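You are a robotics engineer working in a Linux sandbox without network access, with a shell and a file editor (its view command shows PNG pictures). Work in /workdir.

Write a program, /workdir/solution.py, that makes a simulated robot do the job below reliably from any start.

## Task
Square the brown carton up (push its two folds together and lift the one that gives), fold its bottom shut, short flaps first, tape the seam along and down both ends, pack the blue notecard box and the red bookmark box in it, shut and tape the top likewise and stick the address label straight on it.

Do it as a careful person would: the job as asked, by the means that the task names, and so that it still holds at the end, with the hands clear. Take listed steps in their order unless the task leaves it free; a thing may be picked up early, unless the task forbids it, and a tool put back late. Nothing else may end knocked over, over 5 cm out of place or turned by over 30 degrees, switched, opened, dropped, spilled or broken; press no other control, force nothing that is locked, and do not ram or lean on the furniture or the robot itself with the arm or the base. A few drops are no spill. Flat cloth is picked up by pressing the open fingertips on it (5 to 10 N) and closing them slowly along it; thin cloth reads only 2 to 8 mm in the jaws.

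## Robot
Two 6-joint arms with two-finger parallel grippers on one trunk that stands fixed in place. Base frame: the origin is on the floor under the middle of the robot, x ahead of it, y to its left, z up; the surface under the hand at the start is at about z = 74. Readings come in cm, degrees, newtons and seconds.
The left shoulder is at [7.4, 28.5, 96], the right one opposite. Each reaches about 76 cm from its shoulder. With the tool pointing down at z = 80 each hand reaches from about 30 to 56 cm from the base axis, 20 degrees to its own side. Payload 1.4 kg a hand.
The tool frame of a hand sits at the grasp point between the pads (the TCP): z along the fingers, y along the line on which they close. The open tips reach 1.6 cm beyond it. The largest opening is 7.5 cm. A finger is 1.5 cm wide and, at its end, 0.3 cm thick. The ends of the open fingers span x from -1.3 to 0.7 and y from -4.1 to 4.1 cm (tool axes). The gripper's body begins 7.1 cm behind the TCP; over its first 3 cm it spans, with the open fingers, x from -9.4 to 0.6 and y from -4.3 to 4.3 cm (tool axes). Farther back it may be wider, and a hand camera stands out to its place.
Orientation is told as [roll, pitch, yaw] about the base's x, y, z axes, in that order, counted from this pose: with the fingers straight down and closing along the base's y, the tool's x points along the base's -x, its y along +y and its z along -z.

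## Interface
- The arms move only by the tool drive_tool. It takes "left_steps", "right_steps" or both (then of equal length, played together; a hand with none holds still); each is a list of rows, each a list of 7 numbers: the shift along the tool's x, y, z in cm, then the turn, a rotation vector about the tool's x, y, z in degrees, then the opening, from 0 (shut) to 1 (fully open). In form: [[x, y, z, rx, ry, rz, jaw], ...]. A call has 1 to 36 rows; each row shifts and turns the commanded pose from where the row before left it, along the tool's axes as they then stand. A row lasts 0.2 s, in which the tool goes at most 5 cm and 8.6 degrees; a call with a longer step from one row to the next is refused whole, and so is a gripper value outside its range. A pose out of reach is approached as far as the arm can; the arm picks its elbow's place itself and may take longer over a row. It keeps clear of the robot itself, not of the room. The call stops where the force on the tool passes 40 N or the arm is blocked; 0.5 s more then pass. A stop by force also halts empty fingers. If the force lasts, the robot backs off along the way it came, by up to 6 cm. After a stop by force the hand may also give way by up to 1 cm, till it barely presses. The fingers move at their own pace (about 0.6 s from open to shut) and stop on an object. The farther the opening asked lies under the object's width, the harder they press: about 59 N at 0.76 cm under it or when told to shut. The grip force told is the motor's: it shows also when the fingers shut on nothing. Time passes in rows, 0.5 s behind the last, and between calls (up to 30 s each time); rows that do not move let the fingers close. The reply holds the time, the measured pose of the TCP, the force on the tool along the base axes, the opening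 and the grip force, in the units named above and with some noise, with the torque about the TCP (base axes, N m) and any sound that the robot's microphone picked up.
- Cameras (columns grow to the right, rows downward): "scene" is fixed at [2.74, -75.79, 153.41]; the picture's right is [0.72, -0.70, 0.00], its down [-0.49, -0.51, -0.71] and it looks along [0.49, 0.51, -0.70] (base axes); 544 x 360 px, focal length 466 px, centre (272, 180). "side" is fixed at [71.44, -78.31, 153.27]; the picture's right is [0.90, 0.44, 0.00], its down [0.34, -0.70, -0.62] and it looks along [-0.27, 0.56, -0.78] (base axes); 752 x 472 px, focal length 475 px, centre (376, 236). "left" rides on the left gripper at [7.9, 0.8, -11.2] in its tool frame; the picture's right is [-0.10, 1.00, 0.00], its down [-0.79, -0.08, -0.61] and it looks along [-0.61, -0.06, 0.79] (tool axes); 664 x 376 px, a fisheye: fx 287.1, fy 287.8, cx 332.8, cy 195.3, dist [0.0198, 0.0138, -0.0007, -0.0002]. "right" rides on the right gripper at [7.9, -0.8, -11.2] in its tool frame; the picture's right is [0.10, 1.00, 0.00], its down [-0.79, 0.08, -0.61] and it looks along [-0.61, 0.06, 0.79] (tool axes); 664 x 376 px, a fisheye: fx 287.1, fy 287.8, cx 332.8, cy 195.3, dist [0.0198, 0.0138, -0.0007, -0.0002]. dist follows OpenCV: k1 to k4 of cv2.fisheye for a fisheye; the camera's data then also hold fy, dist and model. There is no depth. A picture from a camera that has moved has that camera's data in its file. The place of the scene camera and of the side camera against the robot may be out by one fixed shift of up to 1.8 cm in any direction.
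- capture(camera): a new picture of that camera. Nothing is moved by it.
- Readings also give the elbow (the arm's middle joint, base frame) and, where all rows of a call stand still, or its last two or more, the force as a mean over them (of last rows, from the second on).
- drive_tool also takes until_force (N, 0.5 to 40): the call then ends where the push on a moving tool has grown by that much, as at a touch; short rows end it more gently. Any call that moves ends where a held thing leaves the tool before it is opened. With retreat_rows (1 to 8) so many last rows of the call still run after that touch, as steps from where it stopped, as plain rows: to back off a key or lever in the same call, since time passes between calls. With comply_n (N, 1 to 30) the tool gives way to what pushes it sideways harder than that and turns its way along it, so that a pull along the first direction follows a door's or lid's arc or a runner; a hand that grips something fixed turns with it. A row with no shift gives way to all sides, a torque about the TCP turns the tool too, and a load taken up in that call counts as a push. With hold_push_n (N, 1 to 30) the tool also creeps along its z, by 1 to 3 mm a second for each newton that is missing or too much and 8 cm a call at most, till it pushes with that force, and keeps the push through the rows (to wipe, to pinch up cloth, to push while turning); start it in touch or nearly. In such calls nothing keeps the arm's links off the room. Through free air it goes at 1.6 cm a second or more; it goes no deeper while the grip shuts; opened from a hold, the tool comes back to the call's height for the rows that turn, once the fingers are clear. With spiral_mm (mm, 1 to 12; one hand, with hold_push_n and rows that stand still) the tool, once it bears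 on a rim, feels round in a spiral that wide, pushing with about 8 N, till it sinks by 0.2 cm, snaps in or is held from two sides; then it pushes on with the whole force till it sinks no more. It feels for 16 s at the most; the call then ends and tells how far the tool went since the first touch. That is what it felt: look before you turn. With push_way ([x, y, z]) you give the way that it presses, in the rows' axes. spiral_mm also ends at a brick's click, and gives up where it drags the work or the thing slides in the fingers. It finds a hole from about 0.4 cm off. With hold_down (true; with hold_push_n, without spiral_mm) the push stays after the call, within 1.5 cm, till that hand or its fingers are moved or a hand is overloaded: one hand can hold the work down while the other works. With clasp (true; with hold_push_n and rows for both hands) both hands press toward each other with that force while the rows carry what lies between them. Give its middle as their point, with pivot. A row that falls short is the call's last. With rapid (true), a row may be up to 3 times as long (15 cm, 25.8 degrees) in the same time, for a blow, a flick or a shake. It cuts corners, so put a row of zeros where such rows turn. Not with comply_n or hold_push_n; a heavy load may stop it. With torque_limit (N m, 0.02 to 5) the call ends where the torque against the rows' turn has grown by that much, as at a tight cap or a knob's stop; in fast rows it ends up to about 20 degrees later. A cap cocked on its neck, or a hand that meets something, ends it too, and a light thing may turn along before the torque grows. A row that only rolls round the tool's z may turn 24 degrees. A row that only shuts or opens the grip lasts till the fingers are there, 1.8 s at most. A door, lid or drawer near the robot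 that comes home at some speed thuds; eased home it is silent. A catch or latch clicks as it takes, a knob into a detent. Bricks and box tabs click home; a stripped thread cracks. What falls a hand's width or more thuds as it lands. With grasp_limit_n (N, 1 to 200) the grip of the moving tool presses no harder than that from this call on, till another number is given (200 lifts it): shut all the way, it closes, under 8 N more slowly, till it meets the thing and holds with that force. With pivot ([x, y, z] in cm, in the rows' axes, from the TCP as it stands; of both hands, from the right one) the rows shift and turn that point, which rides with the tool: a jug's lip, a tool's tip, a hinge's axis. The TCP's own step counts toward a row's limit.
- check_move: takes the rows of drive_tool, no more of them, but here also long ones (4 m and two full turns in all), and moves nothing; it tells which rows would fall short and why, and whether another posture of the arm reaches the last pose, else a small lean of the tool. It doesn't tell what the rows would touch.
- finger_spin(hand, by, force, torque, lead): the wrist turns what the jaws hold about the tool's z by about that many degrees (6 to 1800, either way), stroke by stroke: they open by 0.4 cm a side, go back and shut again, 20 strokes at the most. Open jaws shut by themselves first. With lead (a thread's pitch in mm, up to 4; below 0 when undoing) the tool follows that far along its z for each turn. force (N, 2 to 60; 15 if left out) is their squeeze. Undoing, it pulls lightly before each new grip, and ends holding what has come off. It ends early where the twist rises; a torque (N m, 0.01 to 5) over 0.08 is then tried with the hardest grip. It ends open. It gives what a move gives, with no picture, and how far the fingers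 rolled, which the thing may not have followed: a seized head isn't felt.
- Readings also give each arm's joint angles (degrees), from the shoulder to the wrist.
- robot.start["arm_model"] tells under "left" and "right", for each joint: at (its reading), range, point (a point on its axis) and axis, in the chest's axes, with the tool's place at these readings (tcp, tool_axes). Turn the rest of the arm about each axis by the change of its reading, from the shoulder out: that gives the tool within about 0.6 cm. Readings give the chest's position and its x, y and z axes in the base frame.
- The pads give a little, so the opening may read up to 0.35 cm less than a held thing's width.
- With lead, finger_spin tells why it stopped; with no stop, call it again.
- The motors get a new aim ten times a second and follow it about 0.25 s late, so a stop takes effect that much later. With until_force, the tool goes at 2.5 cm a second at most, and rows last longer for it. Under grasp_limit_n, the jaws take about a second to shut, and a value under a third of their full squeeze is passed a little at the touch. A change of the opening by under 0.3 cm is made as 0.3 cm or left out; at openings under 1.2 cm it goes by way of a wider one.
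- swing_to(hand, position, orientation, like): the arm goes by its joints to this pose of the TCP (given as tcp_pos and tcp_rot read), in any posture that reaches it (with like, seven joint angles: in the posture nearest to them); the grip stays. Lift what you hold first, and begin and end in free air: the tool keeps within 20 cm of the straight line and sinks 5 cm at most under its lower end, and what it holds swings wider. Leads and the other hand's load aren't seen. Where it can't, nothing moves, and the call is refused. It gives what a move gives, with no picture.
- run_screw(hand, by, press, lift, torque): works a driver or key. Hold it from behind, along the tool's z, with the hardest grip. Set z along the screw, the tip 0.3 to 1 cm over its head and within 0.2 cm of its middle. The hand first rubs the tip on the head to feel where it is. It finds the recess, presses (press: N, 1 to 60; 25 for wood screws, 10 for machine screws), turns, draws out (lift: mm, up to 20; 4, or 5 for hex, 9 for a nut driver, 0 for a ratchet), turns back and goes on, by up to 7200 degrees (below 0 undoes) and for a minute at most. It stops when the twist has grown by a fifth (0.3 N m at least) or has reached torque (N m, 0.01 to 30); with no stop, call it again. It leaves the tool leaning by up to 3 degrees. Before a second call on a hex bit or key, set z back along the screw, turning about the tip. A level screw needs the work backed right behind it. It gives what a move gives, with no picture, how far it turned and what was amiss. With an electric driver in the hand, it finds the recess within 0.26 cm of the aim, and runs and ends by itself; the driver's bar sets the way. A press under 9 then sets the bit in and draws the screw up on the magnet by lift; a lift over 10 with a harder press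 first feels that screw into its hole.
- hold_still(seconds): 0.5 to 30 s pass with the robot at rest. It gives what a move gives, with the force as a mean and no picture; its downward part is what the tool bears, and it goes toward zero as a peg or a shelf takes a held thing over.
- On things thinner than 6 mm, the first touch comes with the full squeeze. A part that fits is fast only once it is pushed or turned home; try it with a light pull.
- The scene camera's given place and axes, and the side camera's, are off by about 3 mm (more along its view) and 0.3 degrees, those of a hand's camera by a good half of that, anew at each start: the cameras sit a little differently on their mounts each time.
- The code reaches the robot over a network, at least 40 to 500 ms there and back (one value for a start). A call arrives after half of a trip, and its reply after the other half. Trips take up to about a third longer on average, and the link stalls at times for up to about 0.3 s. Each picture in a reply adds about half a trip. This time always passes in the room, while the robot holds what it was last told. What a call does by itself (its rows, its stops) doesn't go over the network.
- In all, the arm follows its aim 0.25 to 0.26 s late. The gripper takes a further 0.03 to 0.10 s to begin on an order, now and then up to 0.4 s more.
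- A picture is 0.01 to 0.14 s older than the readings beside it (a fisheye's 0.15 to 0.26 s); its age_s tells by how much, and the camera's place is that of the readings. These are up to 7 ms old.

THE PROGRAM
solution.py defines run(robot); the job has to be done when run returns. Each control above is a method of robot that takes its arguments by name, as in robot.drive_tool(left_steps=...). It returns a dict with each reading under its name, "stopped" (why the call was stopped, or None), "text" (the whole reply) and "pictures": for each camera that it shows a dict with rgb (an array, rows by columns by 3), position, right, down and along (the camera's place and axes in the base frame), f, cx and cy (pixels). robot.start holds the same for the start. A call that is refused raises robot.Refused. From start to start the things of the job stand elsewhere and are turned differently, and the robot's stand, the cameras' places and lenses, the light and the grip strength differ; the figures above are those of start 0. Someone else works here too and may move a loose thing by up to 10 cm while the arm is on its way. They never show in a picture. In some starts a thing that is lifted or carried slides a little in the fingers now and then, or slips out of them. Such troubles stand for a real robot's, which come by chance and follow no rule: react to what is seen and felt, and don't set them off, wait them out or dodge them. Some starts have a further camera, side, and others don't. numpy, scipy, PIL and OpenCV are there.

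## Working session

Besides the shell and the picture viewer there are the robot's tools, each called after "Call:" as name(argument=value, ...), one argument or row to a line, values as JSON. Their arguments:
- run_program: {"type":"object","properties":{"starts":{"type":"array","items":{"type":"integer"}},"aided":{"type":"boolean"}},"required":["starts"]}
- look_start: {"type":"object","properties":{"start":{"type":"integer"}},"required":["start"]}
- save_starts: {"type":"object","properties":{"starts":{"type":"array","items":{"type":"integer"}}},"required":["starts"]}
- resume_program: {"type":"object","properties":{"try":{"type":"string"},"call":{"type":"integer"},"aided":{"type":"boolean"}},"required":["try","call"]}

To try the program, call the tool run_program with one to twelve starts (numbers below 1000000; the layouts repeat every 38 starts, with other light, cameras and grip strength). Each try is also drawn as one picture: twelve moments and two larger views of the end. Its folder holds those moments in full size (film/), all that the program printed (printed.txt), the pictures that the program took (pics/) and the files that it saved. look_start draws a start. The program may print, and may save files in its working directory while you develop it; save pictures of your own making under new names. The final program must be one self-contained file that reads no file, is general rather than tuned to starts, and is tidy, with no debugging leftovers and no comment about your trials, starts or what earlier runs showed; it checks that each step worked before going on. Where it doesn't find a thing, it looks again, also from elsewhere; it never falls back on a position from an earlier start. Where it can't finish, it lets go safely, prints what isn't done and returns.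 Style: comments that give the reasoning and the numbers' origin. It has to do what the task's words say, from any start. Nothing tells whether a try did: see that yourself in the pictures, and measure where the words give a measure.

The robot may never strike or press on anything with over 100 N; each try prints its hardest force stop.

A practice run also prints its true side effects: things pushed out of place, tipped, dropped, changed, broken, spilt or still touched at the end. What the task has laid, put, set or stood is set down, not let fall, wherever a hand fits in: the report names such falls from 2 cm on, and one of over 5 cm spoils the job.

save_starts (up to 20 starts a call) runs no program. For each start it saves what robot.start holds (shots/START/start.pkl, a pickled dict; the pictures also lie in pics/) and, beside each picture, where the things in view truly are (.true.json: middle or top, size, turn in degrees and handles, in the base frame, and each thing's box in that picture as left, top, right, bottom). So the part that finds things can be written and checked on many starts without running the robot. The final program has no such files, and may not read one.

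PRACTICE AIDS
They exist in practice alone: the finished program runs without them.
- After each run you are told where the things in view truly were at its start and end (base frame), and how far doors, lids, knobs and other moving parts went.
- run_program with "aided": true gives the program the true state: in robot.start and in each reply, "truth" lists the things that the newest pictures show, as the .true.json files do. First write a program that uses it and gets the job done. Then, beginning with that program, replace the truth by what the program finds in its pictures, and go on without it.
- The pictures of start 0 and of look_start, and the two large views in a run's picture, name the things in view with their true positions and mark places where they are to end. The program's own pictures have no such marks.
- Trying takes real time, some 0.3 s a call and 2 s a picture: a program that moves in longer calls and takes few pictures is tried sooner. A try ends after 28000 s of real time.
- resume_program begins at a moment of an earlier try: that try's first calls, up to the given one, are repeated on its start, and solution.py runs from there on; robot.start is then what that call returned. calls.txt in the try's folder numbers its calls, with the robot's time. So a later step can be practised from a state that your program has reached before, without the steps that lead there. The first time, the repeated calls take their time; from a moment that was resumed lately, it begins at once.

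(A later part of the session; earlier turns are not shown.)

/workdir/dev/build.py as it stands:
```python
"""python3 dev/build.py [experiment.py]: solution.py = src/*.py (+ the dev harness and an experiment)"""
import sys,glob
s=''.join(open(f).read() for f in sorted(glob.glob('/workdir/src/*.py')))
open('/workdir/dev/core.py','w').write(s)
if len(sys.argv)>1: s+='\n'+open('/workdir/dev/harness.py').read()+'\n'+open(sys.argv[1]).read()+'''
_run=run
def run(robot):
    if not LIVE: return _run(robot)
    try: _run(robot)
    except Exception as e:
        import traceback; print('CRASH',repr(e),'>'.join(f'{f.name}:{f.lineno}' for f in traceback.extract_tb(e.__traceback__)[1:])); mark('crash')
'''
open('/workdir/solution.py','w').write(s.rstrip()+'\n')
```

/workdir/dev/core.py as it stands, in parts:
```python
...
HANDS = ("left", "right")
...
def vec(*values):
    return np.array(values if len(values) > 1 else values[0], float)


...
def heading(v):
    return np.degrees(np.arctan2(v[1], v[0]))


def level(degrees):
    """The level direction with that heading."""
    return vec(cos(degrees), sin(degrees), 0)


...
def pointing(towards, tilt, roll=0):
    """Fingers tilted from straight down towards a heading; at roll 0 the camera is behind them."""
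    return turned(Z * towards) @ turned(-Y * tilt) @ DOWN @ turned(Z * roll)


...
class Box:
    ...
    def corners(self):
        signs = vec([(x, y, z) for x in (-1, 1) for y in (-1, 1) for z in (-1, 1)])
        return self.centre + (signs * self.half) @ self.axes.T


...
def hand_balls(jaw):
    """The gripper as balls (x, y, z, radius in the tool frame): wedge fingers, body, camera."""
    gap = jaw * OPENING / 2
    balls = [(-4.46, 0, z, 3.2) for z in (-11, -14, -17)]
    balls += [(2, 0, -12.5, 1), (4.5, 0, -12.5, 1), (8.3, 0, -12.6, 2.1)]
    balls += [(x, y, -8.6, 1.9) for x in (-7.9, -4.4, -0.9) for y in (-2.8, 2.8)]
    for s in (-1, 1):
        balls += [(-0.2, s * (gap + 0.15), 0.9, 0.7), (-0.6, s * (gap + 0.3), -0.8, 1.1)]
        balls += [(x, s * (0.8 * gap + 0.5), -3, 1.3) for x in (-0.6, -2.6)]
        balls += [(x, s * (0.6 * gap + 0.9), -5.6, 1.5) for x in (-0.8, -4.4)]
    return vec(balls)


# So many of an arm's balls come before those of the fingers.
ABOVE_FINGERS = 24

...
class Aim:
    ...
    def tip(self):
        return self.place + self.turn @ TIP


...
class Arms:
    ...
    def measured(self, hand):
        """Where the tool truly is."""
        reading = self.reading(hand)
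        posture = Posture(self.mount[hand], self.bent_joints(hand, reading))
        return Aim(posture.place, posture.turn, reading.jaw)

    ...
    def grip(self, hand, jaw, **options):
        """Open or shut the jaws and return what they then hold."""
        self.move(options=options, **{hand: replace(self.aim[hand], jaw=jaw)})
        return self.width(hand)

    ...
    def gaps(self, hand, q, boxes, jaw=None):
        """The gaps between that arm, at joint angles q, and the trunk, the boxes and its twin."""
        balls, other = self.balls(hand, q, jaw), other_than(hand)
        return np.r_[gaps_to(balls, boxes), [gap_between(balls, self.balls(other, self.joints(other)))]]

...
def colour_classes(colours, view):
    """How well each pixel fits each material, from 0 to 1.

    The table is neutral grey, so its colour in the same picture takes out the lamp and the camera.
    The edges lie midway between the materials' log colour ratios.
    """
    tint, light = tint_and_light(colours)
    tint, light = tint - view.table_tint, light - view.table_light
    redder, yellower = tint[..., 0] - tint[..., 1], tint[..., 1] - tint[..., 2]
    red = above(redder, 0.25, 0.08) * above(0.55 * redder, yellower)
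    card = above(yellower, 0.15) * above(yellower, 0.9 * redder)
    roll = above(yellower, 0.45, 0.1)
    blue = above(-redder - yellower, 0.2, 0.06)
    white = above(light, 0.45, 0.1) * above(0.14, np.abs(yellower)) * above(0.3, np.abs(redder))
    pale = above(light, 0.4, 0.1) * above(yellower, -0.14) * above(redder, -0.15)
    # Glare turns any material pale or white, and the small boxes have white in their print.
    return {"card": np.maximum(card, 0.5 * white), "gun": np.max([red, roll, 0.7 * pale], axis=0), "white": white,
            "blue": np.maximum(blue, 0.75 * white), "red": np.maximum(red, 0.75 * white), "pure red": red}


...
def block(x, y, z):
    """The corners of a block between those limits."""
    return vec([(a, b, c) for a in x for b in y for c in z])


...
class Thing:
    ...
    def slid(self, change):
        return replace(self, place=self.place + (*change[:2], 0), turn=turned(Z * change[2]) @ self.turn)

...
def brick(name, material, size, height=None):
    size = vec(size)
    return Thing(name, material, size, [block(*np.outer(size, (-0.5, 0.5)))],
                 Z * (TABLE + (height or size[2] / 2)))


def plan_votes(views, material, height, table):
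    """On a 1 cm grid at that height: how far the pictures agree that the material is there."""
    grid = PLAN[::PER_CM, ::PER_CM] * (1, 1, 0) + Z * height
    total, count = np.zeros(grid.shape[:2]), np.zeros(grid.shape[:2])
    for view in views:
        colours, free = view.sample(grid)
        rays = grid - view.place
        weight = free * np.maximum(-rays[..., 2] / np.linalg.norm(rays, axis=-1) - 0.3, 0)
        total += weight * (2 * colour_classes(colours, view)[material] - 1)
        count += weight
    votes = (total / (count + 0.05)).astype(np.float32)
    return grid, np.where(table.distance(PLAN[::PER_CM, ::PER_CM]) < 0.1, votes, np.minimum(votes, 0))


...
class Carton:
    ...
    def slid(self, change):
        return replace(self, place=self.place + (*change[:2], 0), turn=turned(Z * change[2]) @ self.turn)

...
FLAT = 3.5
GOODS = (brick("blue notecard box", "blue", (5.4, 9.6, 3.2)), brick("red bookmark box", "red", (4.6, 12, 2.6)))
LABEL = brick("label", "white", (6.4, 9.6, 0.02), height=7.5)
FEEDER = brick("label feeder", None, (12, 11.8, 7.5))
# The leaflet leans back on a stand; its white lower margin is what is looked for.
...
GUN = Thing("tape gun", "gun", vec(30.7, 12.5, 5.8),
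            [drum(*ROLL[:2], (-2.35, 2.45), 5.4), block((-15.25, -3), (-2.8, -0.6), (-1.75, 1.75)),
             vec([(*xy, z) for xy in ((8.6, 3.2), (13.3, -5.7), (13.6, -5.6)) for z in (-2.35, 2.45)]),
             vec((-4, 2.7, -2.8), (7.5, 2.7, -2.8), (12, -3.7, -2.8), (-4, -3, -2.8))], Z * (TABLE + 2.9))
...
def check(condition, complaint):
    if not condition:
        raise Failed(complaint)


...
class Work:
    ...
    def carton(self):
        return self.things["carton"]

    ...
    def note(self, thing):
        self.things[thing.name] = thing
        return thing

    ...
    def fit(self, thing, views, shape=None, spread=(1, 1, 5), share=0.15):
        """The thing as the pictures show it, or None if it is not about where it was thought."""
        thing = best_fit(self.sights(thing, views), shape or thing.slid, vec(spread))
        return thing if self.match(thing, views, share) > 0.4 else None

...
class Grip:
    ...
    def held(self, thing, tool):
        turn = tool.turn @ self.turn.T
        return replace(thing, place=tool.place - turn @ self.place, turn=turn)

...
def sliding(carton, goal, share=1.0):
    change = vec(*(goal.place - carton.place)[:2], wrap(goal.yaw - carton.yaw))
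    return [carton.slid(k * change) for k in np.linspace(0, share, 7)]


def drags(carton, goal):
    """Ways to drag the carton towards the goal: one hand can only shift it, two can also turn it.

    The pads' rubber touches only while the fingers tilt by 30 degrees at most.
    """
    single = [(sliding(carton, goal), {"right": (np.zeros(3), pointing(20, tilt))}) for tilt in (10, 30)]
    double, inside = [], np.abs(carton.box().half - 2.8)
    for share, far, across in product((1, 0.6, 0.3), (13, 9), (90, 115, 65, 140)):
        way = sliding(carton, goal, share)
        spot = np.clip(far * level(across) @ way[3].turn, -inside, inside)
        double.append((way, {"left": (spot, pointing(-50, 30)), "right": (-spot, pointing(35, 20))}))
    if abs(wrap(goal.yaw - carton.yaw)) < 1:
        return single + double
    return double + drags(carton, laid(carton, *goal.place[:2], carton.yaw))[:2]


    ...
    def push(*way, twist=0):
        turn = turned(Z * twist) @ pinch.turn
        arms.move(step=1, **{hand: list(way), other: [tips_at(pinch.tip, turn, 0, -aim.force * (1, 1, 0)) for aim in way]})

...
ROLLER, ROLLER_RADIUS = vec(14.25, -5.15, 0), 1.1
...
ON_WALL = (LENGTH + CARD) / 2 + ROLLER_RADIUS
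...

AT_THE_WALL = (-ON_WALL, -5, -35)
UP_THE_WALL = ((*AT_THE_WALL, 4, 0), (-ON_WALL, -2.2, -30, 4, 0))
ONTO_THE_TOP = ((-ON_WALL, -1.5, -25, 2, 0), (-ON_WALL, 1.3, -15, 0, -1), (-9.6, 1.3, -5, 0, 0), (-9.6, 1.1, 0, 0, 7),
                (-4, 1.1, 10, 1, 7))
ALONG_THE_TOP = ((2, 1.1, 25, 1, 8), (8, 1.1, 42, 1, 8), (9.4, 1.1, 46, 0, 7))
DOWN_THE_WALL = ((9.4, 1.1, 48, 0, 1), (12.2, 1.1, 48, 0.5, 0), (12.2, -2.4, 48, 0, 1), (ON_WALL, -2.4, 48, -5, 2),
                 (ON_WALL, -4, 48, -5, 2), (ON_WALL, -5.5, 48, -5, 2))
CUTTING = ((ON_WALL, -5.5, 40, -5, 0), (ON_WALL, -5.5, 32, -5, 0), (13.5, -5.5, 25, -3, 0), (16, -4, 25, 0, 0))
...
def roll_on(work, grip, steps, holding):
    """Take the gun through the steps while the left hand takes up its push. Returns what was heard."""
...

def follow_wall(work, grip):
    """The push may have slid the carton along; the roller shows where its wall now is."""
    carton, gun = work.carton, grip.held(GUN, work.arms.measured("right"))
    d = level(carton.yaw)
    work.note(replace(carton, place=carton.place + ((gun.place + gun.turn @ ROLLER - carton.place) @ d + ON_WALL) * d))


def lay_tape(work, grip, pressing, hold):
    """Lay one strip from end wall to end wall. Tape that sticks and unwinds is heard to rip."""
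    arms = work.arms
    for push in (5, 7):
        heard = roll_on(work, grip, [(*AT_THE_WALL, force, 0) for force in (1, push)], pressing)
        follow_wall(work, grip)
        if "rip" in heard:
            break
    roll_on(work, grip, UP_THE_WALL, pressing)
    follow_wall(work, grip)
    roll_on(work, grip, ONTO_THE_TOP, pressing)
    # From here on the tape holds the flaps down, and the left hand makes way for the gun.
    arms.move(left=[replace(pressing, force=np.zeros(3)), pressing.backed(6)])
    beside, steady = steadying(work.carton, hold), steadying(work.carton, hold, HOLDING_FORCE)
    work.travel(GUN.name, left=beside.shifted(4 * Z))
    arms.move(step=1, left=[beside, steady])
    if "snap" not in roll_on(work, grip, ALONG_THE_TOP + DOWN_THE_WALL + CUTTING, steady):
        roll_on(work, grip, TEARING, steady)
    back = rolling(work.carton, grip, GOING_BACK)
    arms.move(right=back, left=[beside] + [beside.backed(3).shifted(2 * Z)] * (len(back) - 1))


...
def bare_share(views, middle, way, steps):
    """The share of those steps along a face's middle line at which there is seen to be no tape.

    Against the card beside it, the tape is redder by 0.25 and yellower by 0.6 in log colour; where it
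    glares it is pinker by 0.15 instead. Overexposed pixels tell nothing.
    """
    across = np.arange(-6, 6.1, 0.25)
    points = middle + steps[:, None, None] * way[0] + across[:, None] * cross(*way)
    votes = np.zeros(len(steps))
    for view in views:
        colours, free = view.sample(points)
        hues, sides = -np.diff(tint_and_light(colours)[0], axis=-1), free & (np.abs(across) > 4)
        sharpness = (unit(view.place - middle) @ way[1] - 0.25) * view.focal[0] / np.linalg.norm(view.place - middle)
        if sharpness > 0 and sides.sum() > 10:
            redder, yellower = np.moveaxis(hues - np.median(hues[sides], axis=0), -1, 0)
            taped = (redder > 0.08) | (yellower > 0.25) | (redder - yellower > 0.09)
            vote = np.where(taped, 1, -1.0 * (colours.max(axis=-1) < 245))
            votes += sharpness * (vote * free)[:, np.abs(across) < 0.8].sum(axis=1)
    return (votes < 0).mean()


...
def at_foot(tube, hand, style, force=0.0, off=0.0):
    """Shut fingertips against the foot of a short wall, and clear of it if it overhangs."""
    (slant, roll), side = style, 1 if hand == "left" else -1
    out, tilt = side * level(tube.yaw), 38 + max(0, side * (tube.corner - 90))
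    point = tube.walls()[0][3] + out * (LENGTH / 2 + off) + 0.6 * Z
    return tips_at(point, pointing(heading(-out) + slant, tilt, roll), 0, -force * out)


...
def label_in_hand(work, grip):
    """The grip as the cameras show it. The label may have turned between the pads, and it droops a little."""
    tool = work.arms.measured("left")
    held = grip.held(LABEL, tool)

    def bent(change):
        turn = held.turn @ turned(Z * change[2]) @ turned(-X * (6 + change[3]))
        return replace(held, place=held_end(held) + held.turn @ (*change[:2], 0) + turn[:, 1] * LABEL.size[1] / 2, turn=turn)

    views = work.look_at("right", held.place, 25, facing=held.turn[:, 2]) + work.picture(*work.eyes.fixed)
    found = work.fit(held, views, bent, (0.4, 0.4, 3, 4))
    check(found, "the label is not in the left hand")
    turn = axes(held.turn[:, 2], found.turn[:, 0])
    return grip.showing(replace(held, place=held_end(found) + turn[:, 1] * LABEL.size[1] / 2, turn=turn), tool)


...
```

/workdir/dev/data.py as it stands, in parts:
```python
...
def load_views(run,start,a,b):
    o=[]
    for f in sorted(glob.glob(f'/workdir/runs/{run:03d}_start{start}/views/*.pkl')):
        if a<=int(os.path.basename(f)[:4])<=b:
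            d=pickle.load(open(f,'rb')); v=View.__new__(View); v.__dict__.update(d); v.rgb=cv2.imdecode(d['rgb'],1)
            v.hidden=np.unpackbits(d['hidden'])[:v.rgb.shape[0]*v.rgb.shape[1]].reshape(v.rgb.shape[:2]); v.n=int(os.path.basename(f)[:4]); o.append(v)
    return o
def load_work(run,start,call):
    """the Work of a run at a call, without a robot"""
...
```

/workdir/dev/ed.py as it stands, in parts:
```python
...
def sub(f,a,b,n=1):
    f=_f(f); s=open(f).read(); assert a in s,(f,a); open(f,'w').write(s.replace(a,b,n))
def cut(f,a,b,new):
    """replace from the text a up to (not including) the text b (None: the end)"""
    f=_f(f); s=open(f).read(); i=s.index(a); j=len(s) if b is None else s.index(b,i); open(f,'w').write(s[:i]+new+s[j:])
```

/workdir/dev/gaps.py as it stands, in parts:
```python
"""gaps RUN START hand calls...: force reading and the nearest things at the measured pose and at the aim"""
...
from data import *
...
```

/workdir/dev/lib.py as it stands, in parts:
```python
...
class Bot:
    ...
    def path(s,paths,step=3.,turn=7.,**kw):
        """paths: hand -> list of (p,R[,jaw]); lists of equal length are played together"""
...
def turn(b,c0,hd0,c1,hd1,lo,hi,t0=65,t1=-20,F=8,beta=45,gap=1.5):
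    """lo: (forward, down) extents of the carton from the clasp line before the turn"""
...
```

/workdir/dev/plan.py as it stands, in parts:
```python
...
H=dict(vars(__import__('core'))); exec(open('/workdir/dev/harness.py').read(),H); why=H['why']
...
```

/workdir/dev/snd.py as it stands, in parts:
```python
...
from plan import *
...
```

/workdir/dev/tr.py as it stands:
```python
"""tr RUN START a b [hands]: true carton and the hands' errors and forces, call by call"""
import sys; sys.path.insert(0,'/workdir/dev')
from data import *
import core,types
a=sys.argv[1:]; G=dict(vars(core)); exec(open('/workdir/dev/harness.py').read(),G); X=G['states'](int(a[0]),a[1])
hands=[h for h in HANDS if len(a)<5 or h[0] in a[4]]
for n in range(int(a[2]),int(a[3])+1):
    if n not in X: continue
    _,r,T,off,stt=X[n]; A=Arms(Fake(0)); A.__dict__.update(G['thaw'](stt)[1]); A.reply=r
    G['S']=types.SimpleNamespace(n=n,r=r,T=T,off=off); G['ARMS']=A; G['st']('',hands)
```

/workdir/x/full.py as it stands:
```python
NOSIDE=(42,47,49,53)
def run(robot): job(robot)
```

View /workdir/v/a.png

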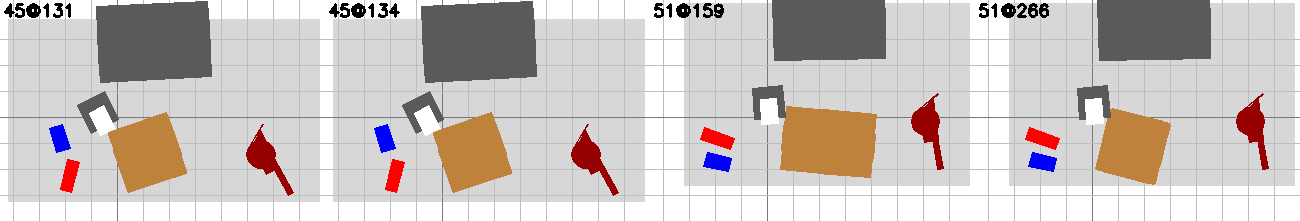

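```bash
cd /workdir; cat > /tmp/a.py <<'E'
import sys; sys.path.insert(0,'/workdir/dev')
from plan import *
import types
S=H['states'](98,51); p=None
for n in list(range(92,158))+list(range(181,470)):
    _,r,T,off,st=S[n]; D=H['thaw'](st); k=D[0]['things']['carton']; H['S']=types.SimpleNamespace(T=T,off=off); c,d,_,u=H['tframe']()
    row=(tuple(k.place[:2].round(0)),round(k.yaw/2)*2,'true',tuple(c[:2].round(0)),round(heading(d)/2)*2)
    a=D[1]['aim']
    if row!=p and any(a[h].force.any() for h in HANDS) or (p and row[:2]!=p[:2] and row[0]!=row[3]): print(n,*row,[(h[0],a[h].tip[:2].round(0)) for h in HANDS if a[h].force.any()])
    p=row
E
python3 /tmp/a.py | sed 's/np.float64//g; s/array//g; s/\.0//g; s/[()]//g' | head -70
```

```text
99 48, -33 76 true 48, -32 76 []
101 48, -33 76 true 40, -23 82 ['r', [ 40., -22.]]
104 40, -22 76 true 40, -23 82 []
116 40, -22 100 true 40, -23 82 []
126 40, -23 82 true 41, -23 84 ['l', [37., -9.], 'r', [ 45., -34.]]
128 40, -22 100 true 41, -23 84 []
134 41, -24 84 true 41, -23 84 []
137 41, -24 84 true 41, -24 84 ['l', [38., -9.], 'r', [ 41., -35.]]
140 40, -22 100 true 41, -24 84 []
146 40, -24 84 true 41, -24 84 []
149 40, -24 84 true 40, -24 86 ['l', [38., -9.], 'r', [ 41., -35.]]
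152 40, -22 100 true 40, -24 84 []
181 40, -24 84 true 38, -22 76 []
194 35, -19 90 true 38, -22 76 []
204 38, -22 76 true 37, -21 76 ['l', [32., -6.], 'r', [ 37., -30.]]
206 35, -19 90 true 37, -21 76 []
218 35, -19 90 true 37, -21 76 []
230 35, -19 90 true 37, -21 76 []
242 35, -19 90 true 37, -21 76 []
252 37, -21 76 true 38, -14 52 ['l', [42., -4.], 'r', [ 36., -25.]]
254 39, -13 76 true 38, -14 50 ['r', [ 36., -24.]]
258 39, -16 76 true 38, -14 50 []
282 38, -14 50 true 37, -14 54 ['l', [29., -0.], 'r', [ 35., -26.]]
285 32, -13 80 true 37, -14 54 []
297 32, -13 80 true 37, -14 54 []
309 32, -13 80 true 37, -14 54 []
321 32, -13 80 true 37, -14 54 []
333 32, -13 80 true 37, -14 54 []
366 32, -13 80 true 37, -14 54 []
378 32, -13 80 true 37, -14 54 []
390 32, -13 80 true 37, -14 54 []
402 32, -13 80 true 37, -14 54 []
414 32, -13 80 true 37, -14 54 []
450 37, -14 54 true 34, -13 80 ['l', [29., -0.], 'r', [ 35., -26.]]
451 37, -14 54 true 33, -12 82 ['l', [28.,  0.], 'r', [ 35., -26.]]
453 32, -13 80 true 33, -13 82 []
462 33, -13 82 true 34, -13 80 ['l', [36.,  5.], 'r', [ 31., -30.]]
463 33, -13 82 true 36, -6 78 ['l', [36.,  5.], 'r', [ 33., -16.]]
464 34, -6 82 true 36, -5 78 ['r', [ 33., -15.]]
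468 34, -7 82 true 37, -3 76 []
```

```bash
cd /workdir; python3 dev/tr.py 98 51 292 297 | cut -c1-190 | sed -E 's/ dz.* T:[-0-9,]+//';python3 dev/tr.py 98 51 448 452 | cut -c1-190 | sed -E 's/ dz.* T:[-0-9,]+//'; python3 dev/tr.py 98 51 124 127 | cut -c1-190 | sed -E 's/ dz.* T:[-0-9,]+//'; python3 dev/gaps.py 98 51 l 293 294 125 126;  python3 dev/gaps.py 98 51 r 293 294 125 126
```

```text
#292  c[37.5 -13.9 74.6] hd53 L e[0.4 -0.1 0.2] F[-0.3 -0.0 -0.1] w0.0 R e[-0.1 0.1 -0.0] F[-0.1 -0.2 0.3] w0.0
#293  c[37.5 -13.9 74.6] hd53 L e[0.6 -0.2 0.3] F[-0.7 -0.0 -6.2] w0.0 R e[-0.0 0.1 0.0] F[0.1 -0.5 -6.4] w0.0
#294  c[37.4 -13.9 74.8] hd53 L e[0.3 0.6 -0.7] F[-4.9 0.9 -1.0] w0.0 R e[-0.9 -0.4 -0.3] F[1.5 3.3 -5.7] w0.0
#295  c[37.4 -13.9 74.8] hd53 L e[-0.0 1.1 -0.7] F[-4.1 -0.5 -3.5] w0.0 R e[-1.7 -0.8 -0.3] F[2.8 4.0 -8.2] w0.0
#296  c[37.4 -13.9 74.6] hd53 L e[0.4 -0.0 -0.3] F[-1.3 1.1 3.3] w0.0 R e[-0.4 -0.2 -0.4] F[-0.7 0.3 3.2] w0.0
#297  c[37.4 -13.9 74.6] hd53 L e[0.4 -0.0 -0.4] F[-1.2 1.2 3.4] w0.0 R e[-0.3 -0.2 -0.4] F[-0.3 -0.0 2.2] w0.0
#448  c[36.9 -13.7 74.6] hd54 L e[0.8 -0.4 0.1] F[-0.6 0.4 0.8] w0.0 R e[0.1 -0.1 0.2] F[0.6 0.2 -2.4] w0.0
#449  c[36.9 -13.7 74.6] hd54 L e[0.9 -0.5 0.4] F[-1.2 0.5 -5.3] w0.0 R e[-0.3 -0.2 0.2] F[1.2 0.2 -9.6] w0.0
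#450  c[33.8 -12.6 74.6] hd80 L e[0.9 -0.4 0.3] F[-3.9 -0.0 -6.0] w0.0 R e[0.4 0.7 0.2] F[1.2 1.0 -6.0] w0.0
#451  c[33.4 -12.5 74.6] hd82 L e[0.9 -0.8 0.3] F[-4.3 1.1 -4.3] w0.0 R e[0.7 1.5 0.2] F[0.3 -0.6 -3.6] w0.0
#452  c[33.5 -12.7 74.6] hd82 L e[0.7 -0.4 -0.3] F[-1.7 1.8 4.5] w0.0 R e[-0.2 -0.1 0.0] F[0.6 0.1 -1.1] w0.0
#124  c[40.3 -23.2 74.6] hd82 L e[0.1 -0.2 0.4] F[0.1 -0.3 -7.1] w0.0 R e[-0.1 0.2 0.1] F[0.5 -0.6 -7.6] w0.0
#125  c[40.3 -23.2 74.7] hd83 L e[1.2 -0.3 0.4] F[-4.8 1.0 -5.0] w0.0 R e[-3.1 -0.7 0.0] F[6.7 2.7 -12.3] w0.0
#126  c[40.6 -23.5 74.7] hd84 L e[0.9 -0.6 0.4] F[-4.4 1.2 -5.1] w0.0 R e[-4.0 -1.1 -0.0] F[7.5 3.2 -12.7] w0.0
#127  c[40.6 -23.5 74.6] hd84 L e[-0.1 -0.1 -0.3] F[-0.2 0.5 1.2] w0.0 R e[-0.1 -0.0 -0.2] F[-0.1 0.1 0.9] w0.0
293 tip [41.  -1.6 75.4] z [ 0.33 -0.39 -0.86] F [-1.8, 1.4, 6.2] q [-40.  42. 103.   9.  -7.   6.] 
     carton/b24:0.1 table/b24:1.4 label/b35:4.4 blue no/b17:5.7 | aim carton/b24:-0.2 table/b24:1.1 label/b35:4.8 blue no/b17:5.5
294 tip [29.4  0.2 74.4] z [ 0.31 -0.36 -0.88] F [3.2, -1.1, 3.6] q [-50.  29. 128.  -3.  -1.  -3.] 
     table/b24:0.4 carton/b30:2.1 trunk/b17:3.2 blue no/b17:9.0 | aim table/b24:1.1 carton/b30:2.1 trunk/b17:2.9 blue no/b17:9.6
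125 tip [38.8 -9.5 75.4] z [ 0.35 -0.39 -0.85] F [4.1, -1.2, 6.3] q [-49.  48.  91.  12.  -1.  -2.] 
     carton/b24:0.2 table/b24:1.4 label/b21:7.5 label f/b19:9.0 | aim carton/b24:-0.2 table/b24:1.0 label/b21:7.9 label f/b19:9.3
126 tip [37.4 -9.4 75.4] z [ 0.34 -0.39 -0.85] F [3.3, -1.1, 4.9] q [-50.  46.  95.  11.  -1.  -3.] 
     carton/b24:0.2 table/b24:1.4 label/b21:8.6 label f/b19:10.0 | aim carton/b24:-0.2 table/b24:1.0 label/b19:8.8 label f/b19:10.2
293 tip [ 34.3 -26.5  75.1] z [ 0.29  0.2  -0.94] F [-1.3, -0.2, 9.0] q [  6.  16. 141.   5.   8. -30.] 
     carton/b30:-0.1 table/b30:1.1 trunk/b17:6.8 label f/b19:19.6 | aim carton/b24:-0.2 table/b24:1.1 trunk/b17:6.9 label f/b19:19.6
294 tip [ 34.3 -26.   74.8] z [ 0.26  0.18 -0.95] F [-1.0, -4.4, 7.0] q [  8.  18. 140.   6.   6. -28.] 
     carton/b24:-0.4 table/b24:0.8 trunk/b17:7.1 label f/b19:18.7 | aim carton/b24:-0.2 table/b24:1.1 trunk/b17:7.7 label f/b19:18.3
125 tip [ 38.6 -35.6  75. ] z [ 0.18  0.16 -0.97] F [-5.8, -1.9, 9.5] q [-10.  29. 121.  23.   9. -45.] 
     carton/b24:-0.2 table/b24:1.1 trunk/b17:12.2 tape gu/b17:15.7 | aim carton/b24:-0.2 table/b24:1.1 trunk/b17:14.2 tape gu/b17:15.0
126 tip [ 40.8 -35.2  75. ] z [ 0.15  0.15 -0.98] F [-7.0, -1.8, 10.4] q [ -8.  33. 113.  27.   7. -43.] 
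     carton/b24:-0.2 table/b24:1.0 trunk/b17:14.8 tape gu/b17:16.0 | aim carton/b24:-0.2 table/b24:1.1 tape gu/b17:15.2 trunk/b17:17.3
```

```bash
cd /workdir; python3 dev/tg.py 98 45 258 266 | cut -c1-150; cat > /tmp/a.py <<'E'
import sys; sys.path.insert(0,'/workdir/dev')
from plan import *
S=H['states'](98,45); p=None
for n in range(262,357):
    _,r,T,off,st=S[n]; D=H['thaw'](st); k=D[0]['things']['tape gun']; t=T['red tape gun']
    row=(tuple(k.place.round(0)),round(k.yaw),round(k.turn[2,2],1),'true',tuple((vec(t['centre'])+off).round(0)),t['yaw'],t['tilt'])
    if row!=p: print(n,*row)
    p=row
w=load_work(98,45,340); print(w.table.corners().min(0),w.table.corners().max(0))
V=load_views(98,45,340,357); print([(v.n,v.camera) for v in V])
cv2.imwrite('v/a.png',np.hstack([cv2.resize(v.rgb,(600,400)) for v in V if v.camera not in HANDS][-2:])[...,::-1])
E
python3 /tmp/a.py | sed 's/np.float64//g; s/array//g; s/\.0//g; s/[()]//g' | head -70
```

```text
258 roller [-16.2 -0.2 -5.1] lean-36 slid [-0.1 -0.0 -0.2] carton [0.2 -0.0 -0.1] -1 F [-1.3 -0.6 4.7] L [-0.6 -0.4 -14.4] 
259 roller [-11.9 -0.0 -4.9] lean-36 slid [-0.1 0.0 -0.1] carton [0.2 -0.1 -0.1] -1 F [-0.1 -1.0 4.2] L [-0.5 -0.4 -14.0] 
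260 roller [-11.9 -0.1 -5.0] lean-36 slid [-0.3 -0.0 -0.1] carton [0.2 -0.1 -0.1] -1 F [3.6 -0.5 4.4] L [-0.3 -0.3 -12.5] rip
261 roller [-11.9 0.0 -5.1] lean-35 slid [-0.3 -0.1 -0.2] carton [0.1 -0.1 -0.1] -1 F [2.8 -1.3 4.4] L [0.2 -0.3 -12.6] 
262 roller [-11.8 0.0 -2.5] lean-31 slid [-0.2 0.0 -0.1] carton [0.1 -0.1 -0.1] -1 F [2.6 -0.5 5.1] L [0.2 -0.3 -12.6] rip
263 roller [-11.9 -0.2 -1.4] lean-26 slid [-0.1 0.0 -0.1] carton [0.0 -0.1 -0.1] -1 F [1.0 0.3 4.5] L [-0.0 -0.3 -13.4] 
264 roller [-13.5 -0.7 3.9] lean-12 slid [7.0 3.6 0.9] carton [0.9 -0.2 -0.1] 1 F [0.1 -0.6 -0.4] L [1.7 -0.1 -15.3] snap, thud
265 roller [-13.5 -0.7 3.9] lean-12 slid [6.9 3.6 0.9] carton [0.9 -0.2 -0.1] 1 F [0.0 0.0 0.0] L [-1.8 0.0 -0.6] 
266 roller [-13.5 -0.7 3.9] lean-12 slid [6.9 3.6 0.9] carton [0.8 -0.2 -0.1] 1 F [0.0 0.0 0.0] L [0.6 0.1 -0.7] 
262 33, -58, 77 30 1 true 53, -37, 98 127 90
263 33, -58, 77 30 1 true 53, -36, 100 127 90
268 52, -34, 77 113 1 true 53, -36, 100 127 90
270 52, -34, 77 113 1 true 70, -45, 79 157 90
290 70, -46, 79 156 0 true 70, -45, 79 157 90
340 70, -46, 79 157 0 true 70, -45, 79 157 90
[ 17.67 -78.    64.  ] [87.67 41.67 74.  ]
[]Traceback (most recent call last):
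  File "/tmp/a.py", line 11, in <module>
    cv2.imwrite('v/a.png',np.hstack([cv2.resize(v.rgb,(600,400)) for v in V if v.camera not in HANDS][-2:])[...,::-1])
                          ~~~~~~~~~^^^^^^^^^^^^^^^^^^^^^^^^^^^^^^^^^^^^^^^^^^^^^^^^^^^^^^^^^^^^^^^^^^^^^^^^
    return _nx.concatenate(arrs, 1, dtype=dtype, casting=casting)
           ~~~~~~~~~~~~~~~^^^^^^^^^^^^^^^^^^^^^^^^^^^^^^^^^^^^^^^
ValueError: need at least one array to concatenate
```

View /workdir/v/a.png

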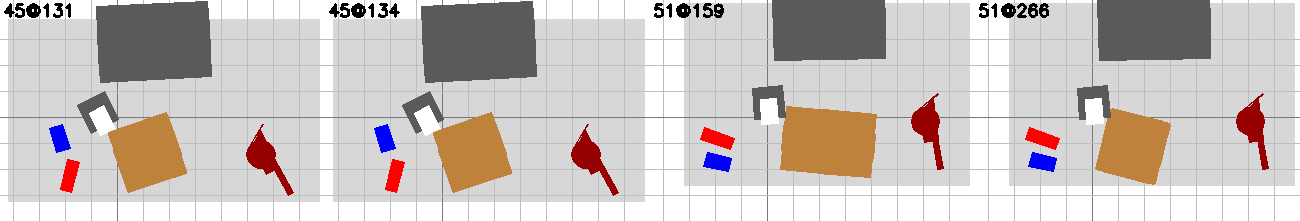

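```bash
cd /workdir
PYTHONPATH=dev python3 - <<'E'
from ed import *
sub('30','''    redder, yellower = tint[..., 0] - tint[..., 1], tint[..., 1] - tint[..., 2]
''','''    # An overexposed channel may be brighter than it reads, so it never counts as the darker one.
    dim = 9.0 * (colours < 250)
    redder, yellower = (np.clip(tint[..., k] - tint[..., k + 1], -dim[..., k], dim[..., k + 1]) for k in (0, 1))
''')
sub('30','''def plan_votes(''','''def lidded(name, material, size):
    """A box of which only the lid, the upper three fifths, is coloured."""
    x, y, z = np.outer(size, (-0.5, 0.5))
    return replace(brick(name, material, size), outline=[block(x, y, z * (0.2, 1))])


def plan_votes(''')
sub('30','''GOODS = (brick("blue notecard box", "blue", (5.4, 9.6, 3.2)), brick("red bookmark box", "red", (4.6, 12, 2.6)))
LABEL = brick("label", "white", (6.4, 9.6, 0.02), height=7.5)
''','''GOODS = (lidded("blue notecard box", "blue", (5.4, 9.6, 3.2)), lidded("red bookmark box", "red", (4.6, 12, 2.6)))
# To the arms the label is thick, or it would slip between the balls that stand for a hand.
LABEL = replace(brick("label", "white", (6.4, 9.6, 0.02), height=7.5), size=vec(6.4, 9.6, 2.4))
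''')
sub('10','''    for s in (-1, 1):
        balls += [(-0.2''','''    balls += [(x, y, -7.7, 0.8) for x in (-8.8, -6.1, -2.7, 0) for y in (-3.7, 3.7)]
    for s in (-1, 1):
        balls += [(-0.2''')
sub('10','ABOVE_FINGERS = 24','ABOVE_FINGERS = 32')
sub('75','LENGTH / 2 + off) + 0.6 * Z','LENGTH / 2 + off) + 1.5 * Z')
sub('75','''    """Shut fingertips against the foot of a short wall, and clear of it if it overhangs."""''','''    """Shut fingertips low against a short wall, clear of it if it overhangs, and of the table, on which they would jam."""''')
sub('60','''    The pads' rubber touches only while the fingers tilt by 30 degrees at most.
    """
    single = [(sliding(carton, goal), {"right": (np.zeros(3), pointing(20, tilt))}) for tilt in (10, 30)]''','''    The pads' rubber touches only while the fingers tilt by under 30 degrees, and the pull adds a few.
    """
    single = [(sliding(carton, goal), {"right": (np.zeros(3), pointing(20, tilt))}) for tilt in (10, 24)]''')
sub('60','''    for share, far, across in product((1, 0.6, 0.3), (13, 9), (90, 115, 65, 140)):''','''    for share, far, across, tilt in product((1, 0.6, 0.3), (13, 9), (90, 115, 65, 140), (18, 24)):''')
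sub('60','(spot, pointing(-50, 30))','(spot, pointing(-50, tilt))')
sub('80','''    check(found, "the label is not in the left hand")
''','''    if not found:
        check(not work.fit(work.things[LABEL.name], views), "the fingers have missed the label")
        return grip
''')
sub('70','''UP_THE_WALL = ((*AT_THE_WALL, 4, 0), (-ON_WALL, -2.2, -30, 4, 0))''','''UP_THE_WALL = ((*AT_THE_WALL, 5.5, 0), (-ON_WALL, -2.2, -30, 5.5, 0))''')
sub('70','''AT_THE_WALL = (-ON_WALL, -5, -35)''','''# The tape sticks from about 3.5 N on, and the joints' friction takes 1.5 N of each push. Round an edge
# the roller goes through the air; if it skips 5 cm of the way, the strip breaks off.
AT_THE_WALL = (-ON_WALL, -5, -35)''')
sub('70','''ALONG_THE_TOP = ((2, 1.1, 25, 1, 8), (8, 1.1, 42, 1, 8), (9.4, 1.1, 46, 0, 7))
DOWN_THE_WALL = ((9.4, 1.1, 48, 0, 1), (12.2, 1.1, 48, 0.5, 0), (12.2, -2.4, 48, 0, 1), (ON_WALL, -2.4, 48, -5, 2),
''','''NEAR_THE_EDGE = 9.5
ALONG_THE_TOP = ((2, 1.1, 25, 1, 8), (8, 1.1, 42, 1, 8), (NEAR_THE_EDGE, 1.1, 46, 1, 7))
DOWN_THE_WALL = ((10, 1.1, 48, 0, 1), (12.2, 1.1, 48, 0.5, 0), (12.2, -1.9, 48, 0, 1), (ON_WALL, -1.9, 48, -5, 2),
''')
cut('70','def follow_wall','    for push in (5, 7):','''def roller_along(work, grip):
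    gun = grip.held(GUN, work.arms.measured("right"))
    return (gun.place + gun.turn @ ROLLER - work.carton.place) @ level(work.carton.yaw)


def follow_wall(work, grip):
    """The push may have slid the carton along; the roller shows where its wall now is."""
    work.note(work.carton.slid((roller_along(work, grip) + ON_WALL) * level(work.carton.yaw)))


def lay_tape(work, grip, pressing, hold):
    """Lay one strip from end wall to end wall. Tape that sticks and unwinds is heard to rip."""
    arms = work.arms
    # Only the table's friction, a quarter of this force at worst, holds the carton against the roller.
    pressing = replace(pressing, force=-22 * Z)
''')
sub('70','for push in (5, 7):','for push in (5.5, 7):')
sub('70','''    if "snap" not in roll_on(work, grip, ALONG_THE_TOP + DOWN_THE_WALL + CUTTING, steady):
''','''    roll_on(work, grip, ALONG_THE_TOP, steady)
    # The tape's pull holds the soft arm back by up to a centimetre.
    lag = np.clip(NEAR_THE_EDGE - roller_along(work, grip), 0, 1.2)
    roll_on(work, grip, [(NEAR_THE_EDGE + lag, *ALONG_THE_TOP[-1][1:]), *DOWN_THE_WALL], steady)
    if "snap" not in roll_on(work, grip, CUTTING, steady):
''')
sub('70','''    glares it is pinker by 0.15 instead. Overexposed pixels tell nothing.''','''    glares it is pinker by 0.15 instead. Pixels that are overexposed or whiter than the card tell nothing.''')
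sub('70','''vote = np.where(taped, 1, -1.0 * (colours.max(axis=-1) < 245))''','''vote = np.where(taped, 2, -1.0 * (colours.max(axis=-1) < 245) * (yellower > -0.12))''')
E
python3 dev/build.py x/full.py; python3 dev/ends.py 98:38 98:51 98:40 98:47 98:67 98:49 97:67 98:53 98:44 | tr '\n' ';'; python3 dev/snd.py 98 | grep -o "12,-4:r.*" | sort | uniq -c
```

```text
38 7 337 [0. 0. 0.];38 14 582 [0. 0. 0.];38 14 661 [0. 0. 0.];51 7 674 [0. 0. 0.];51 14 919 [0. 0. 0.];51 14 999 [0. 0. 0.];51 14 1078 [0.02 0.   0.  ];40 7 274 [0.02 0.36 1.  ];40 7 357 [0.   0.43 0.  ];40 7 462 [0. 0. 0.];40 14 703 [0. 0. 0.];47 7 290 [0.01 0.36 0.  ];47 7 362 [0. 0. 0.];47 14 588 [0. 0. 0.];67 7 325 [0.01 0.36 1.  ];67 7 405 [0.02 0.36 0.  ];67 7 486 [0. 0. 0.];67 14 792 [0. 0. 0.];49 7 287 [0.04 0.36 0.  ];49 7 361 [0.1  0.43 0.  ];49 7 437 [0.   0.71 0.  ];49 7 517 [0.   0.64 0.14];67 7 347 [0.02 0.36 0.  ];67 7 507 [0.   0.36 0.  ];67 7 587 [0. 0. 0.];67 14 864 [0.64 1.   1.  ];67 14 942 [0. 0. 0.];53 7 274 [0. 0. 0.];53 14 502 [0. 0. 0.];44 7 291 [0. 0. 0.];44 14 576 [0. 0. 0.];      1 12,-4:r 12,-5:SNAPr 12,-5:SNAP
      1 12,-4:r 12,-5:SNAPr 12,-5:SNAP 
      1 12,-4:r 12,-5:SNAPr 12,-5:rSNAP 
      1 12,-4:r 12,-5:SNAPr 12,-6:SNAP
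      1 12,-4:r 12,-5:r 12,-6:SNAP 
     10 12,-4:r 12,-6:SNAP 
      1 12,-4:r 12,-6:SNAPr 12,-5:SNAP
      2 12,-4:r 12,-6:SNAPr 12,-6:SNAP
      1 12,-4:r 12,-6:SNAPr 12,-6:SNAP 
      1 12,-4:r 12,-6:SNAPr 12,-6:rSNAP
      1 12,-4:r 12,-6:r 12,-6:SNAP
```

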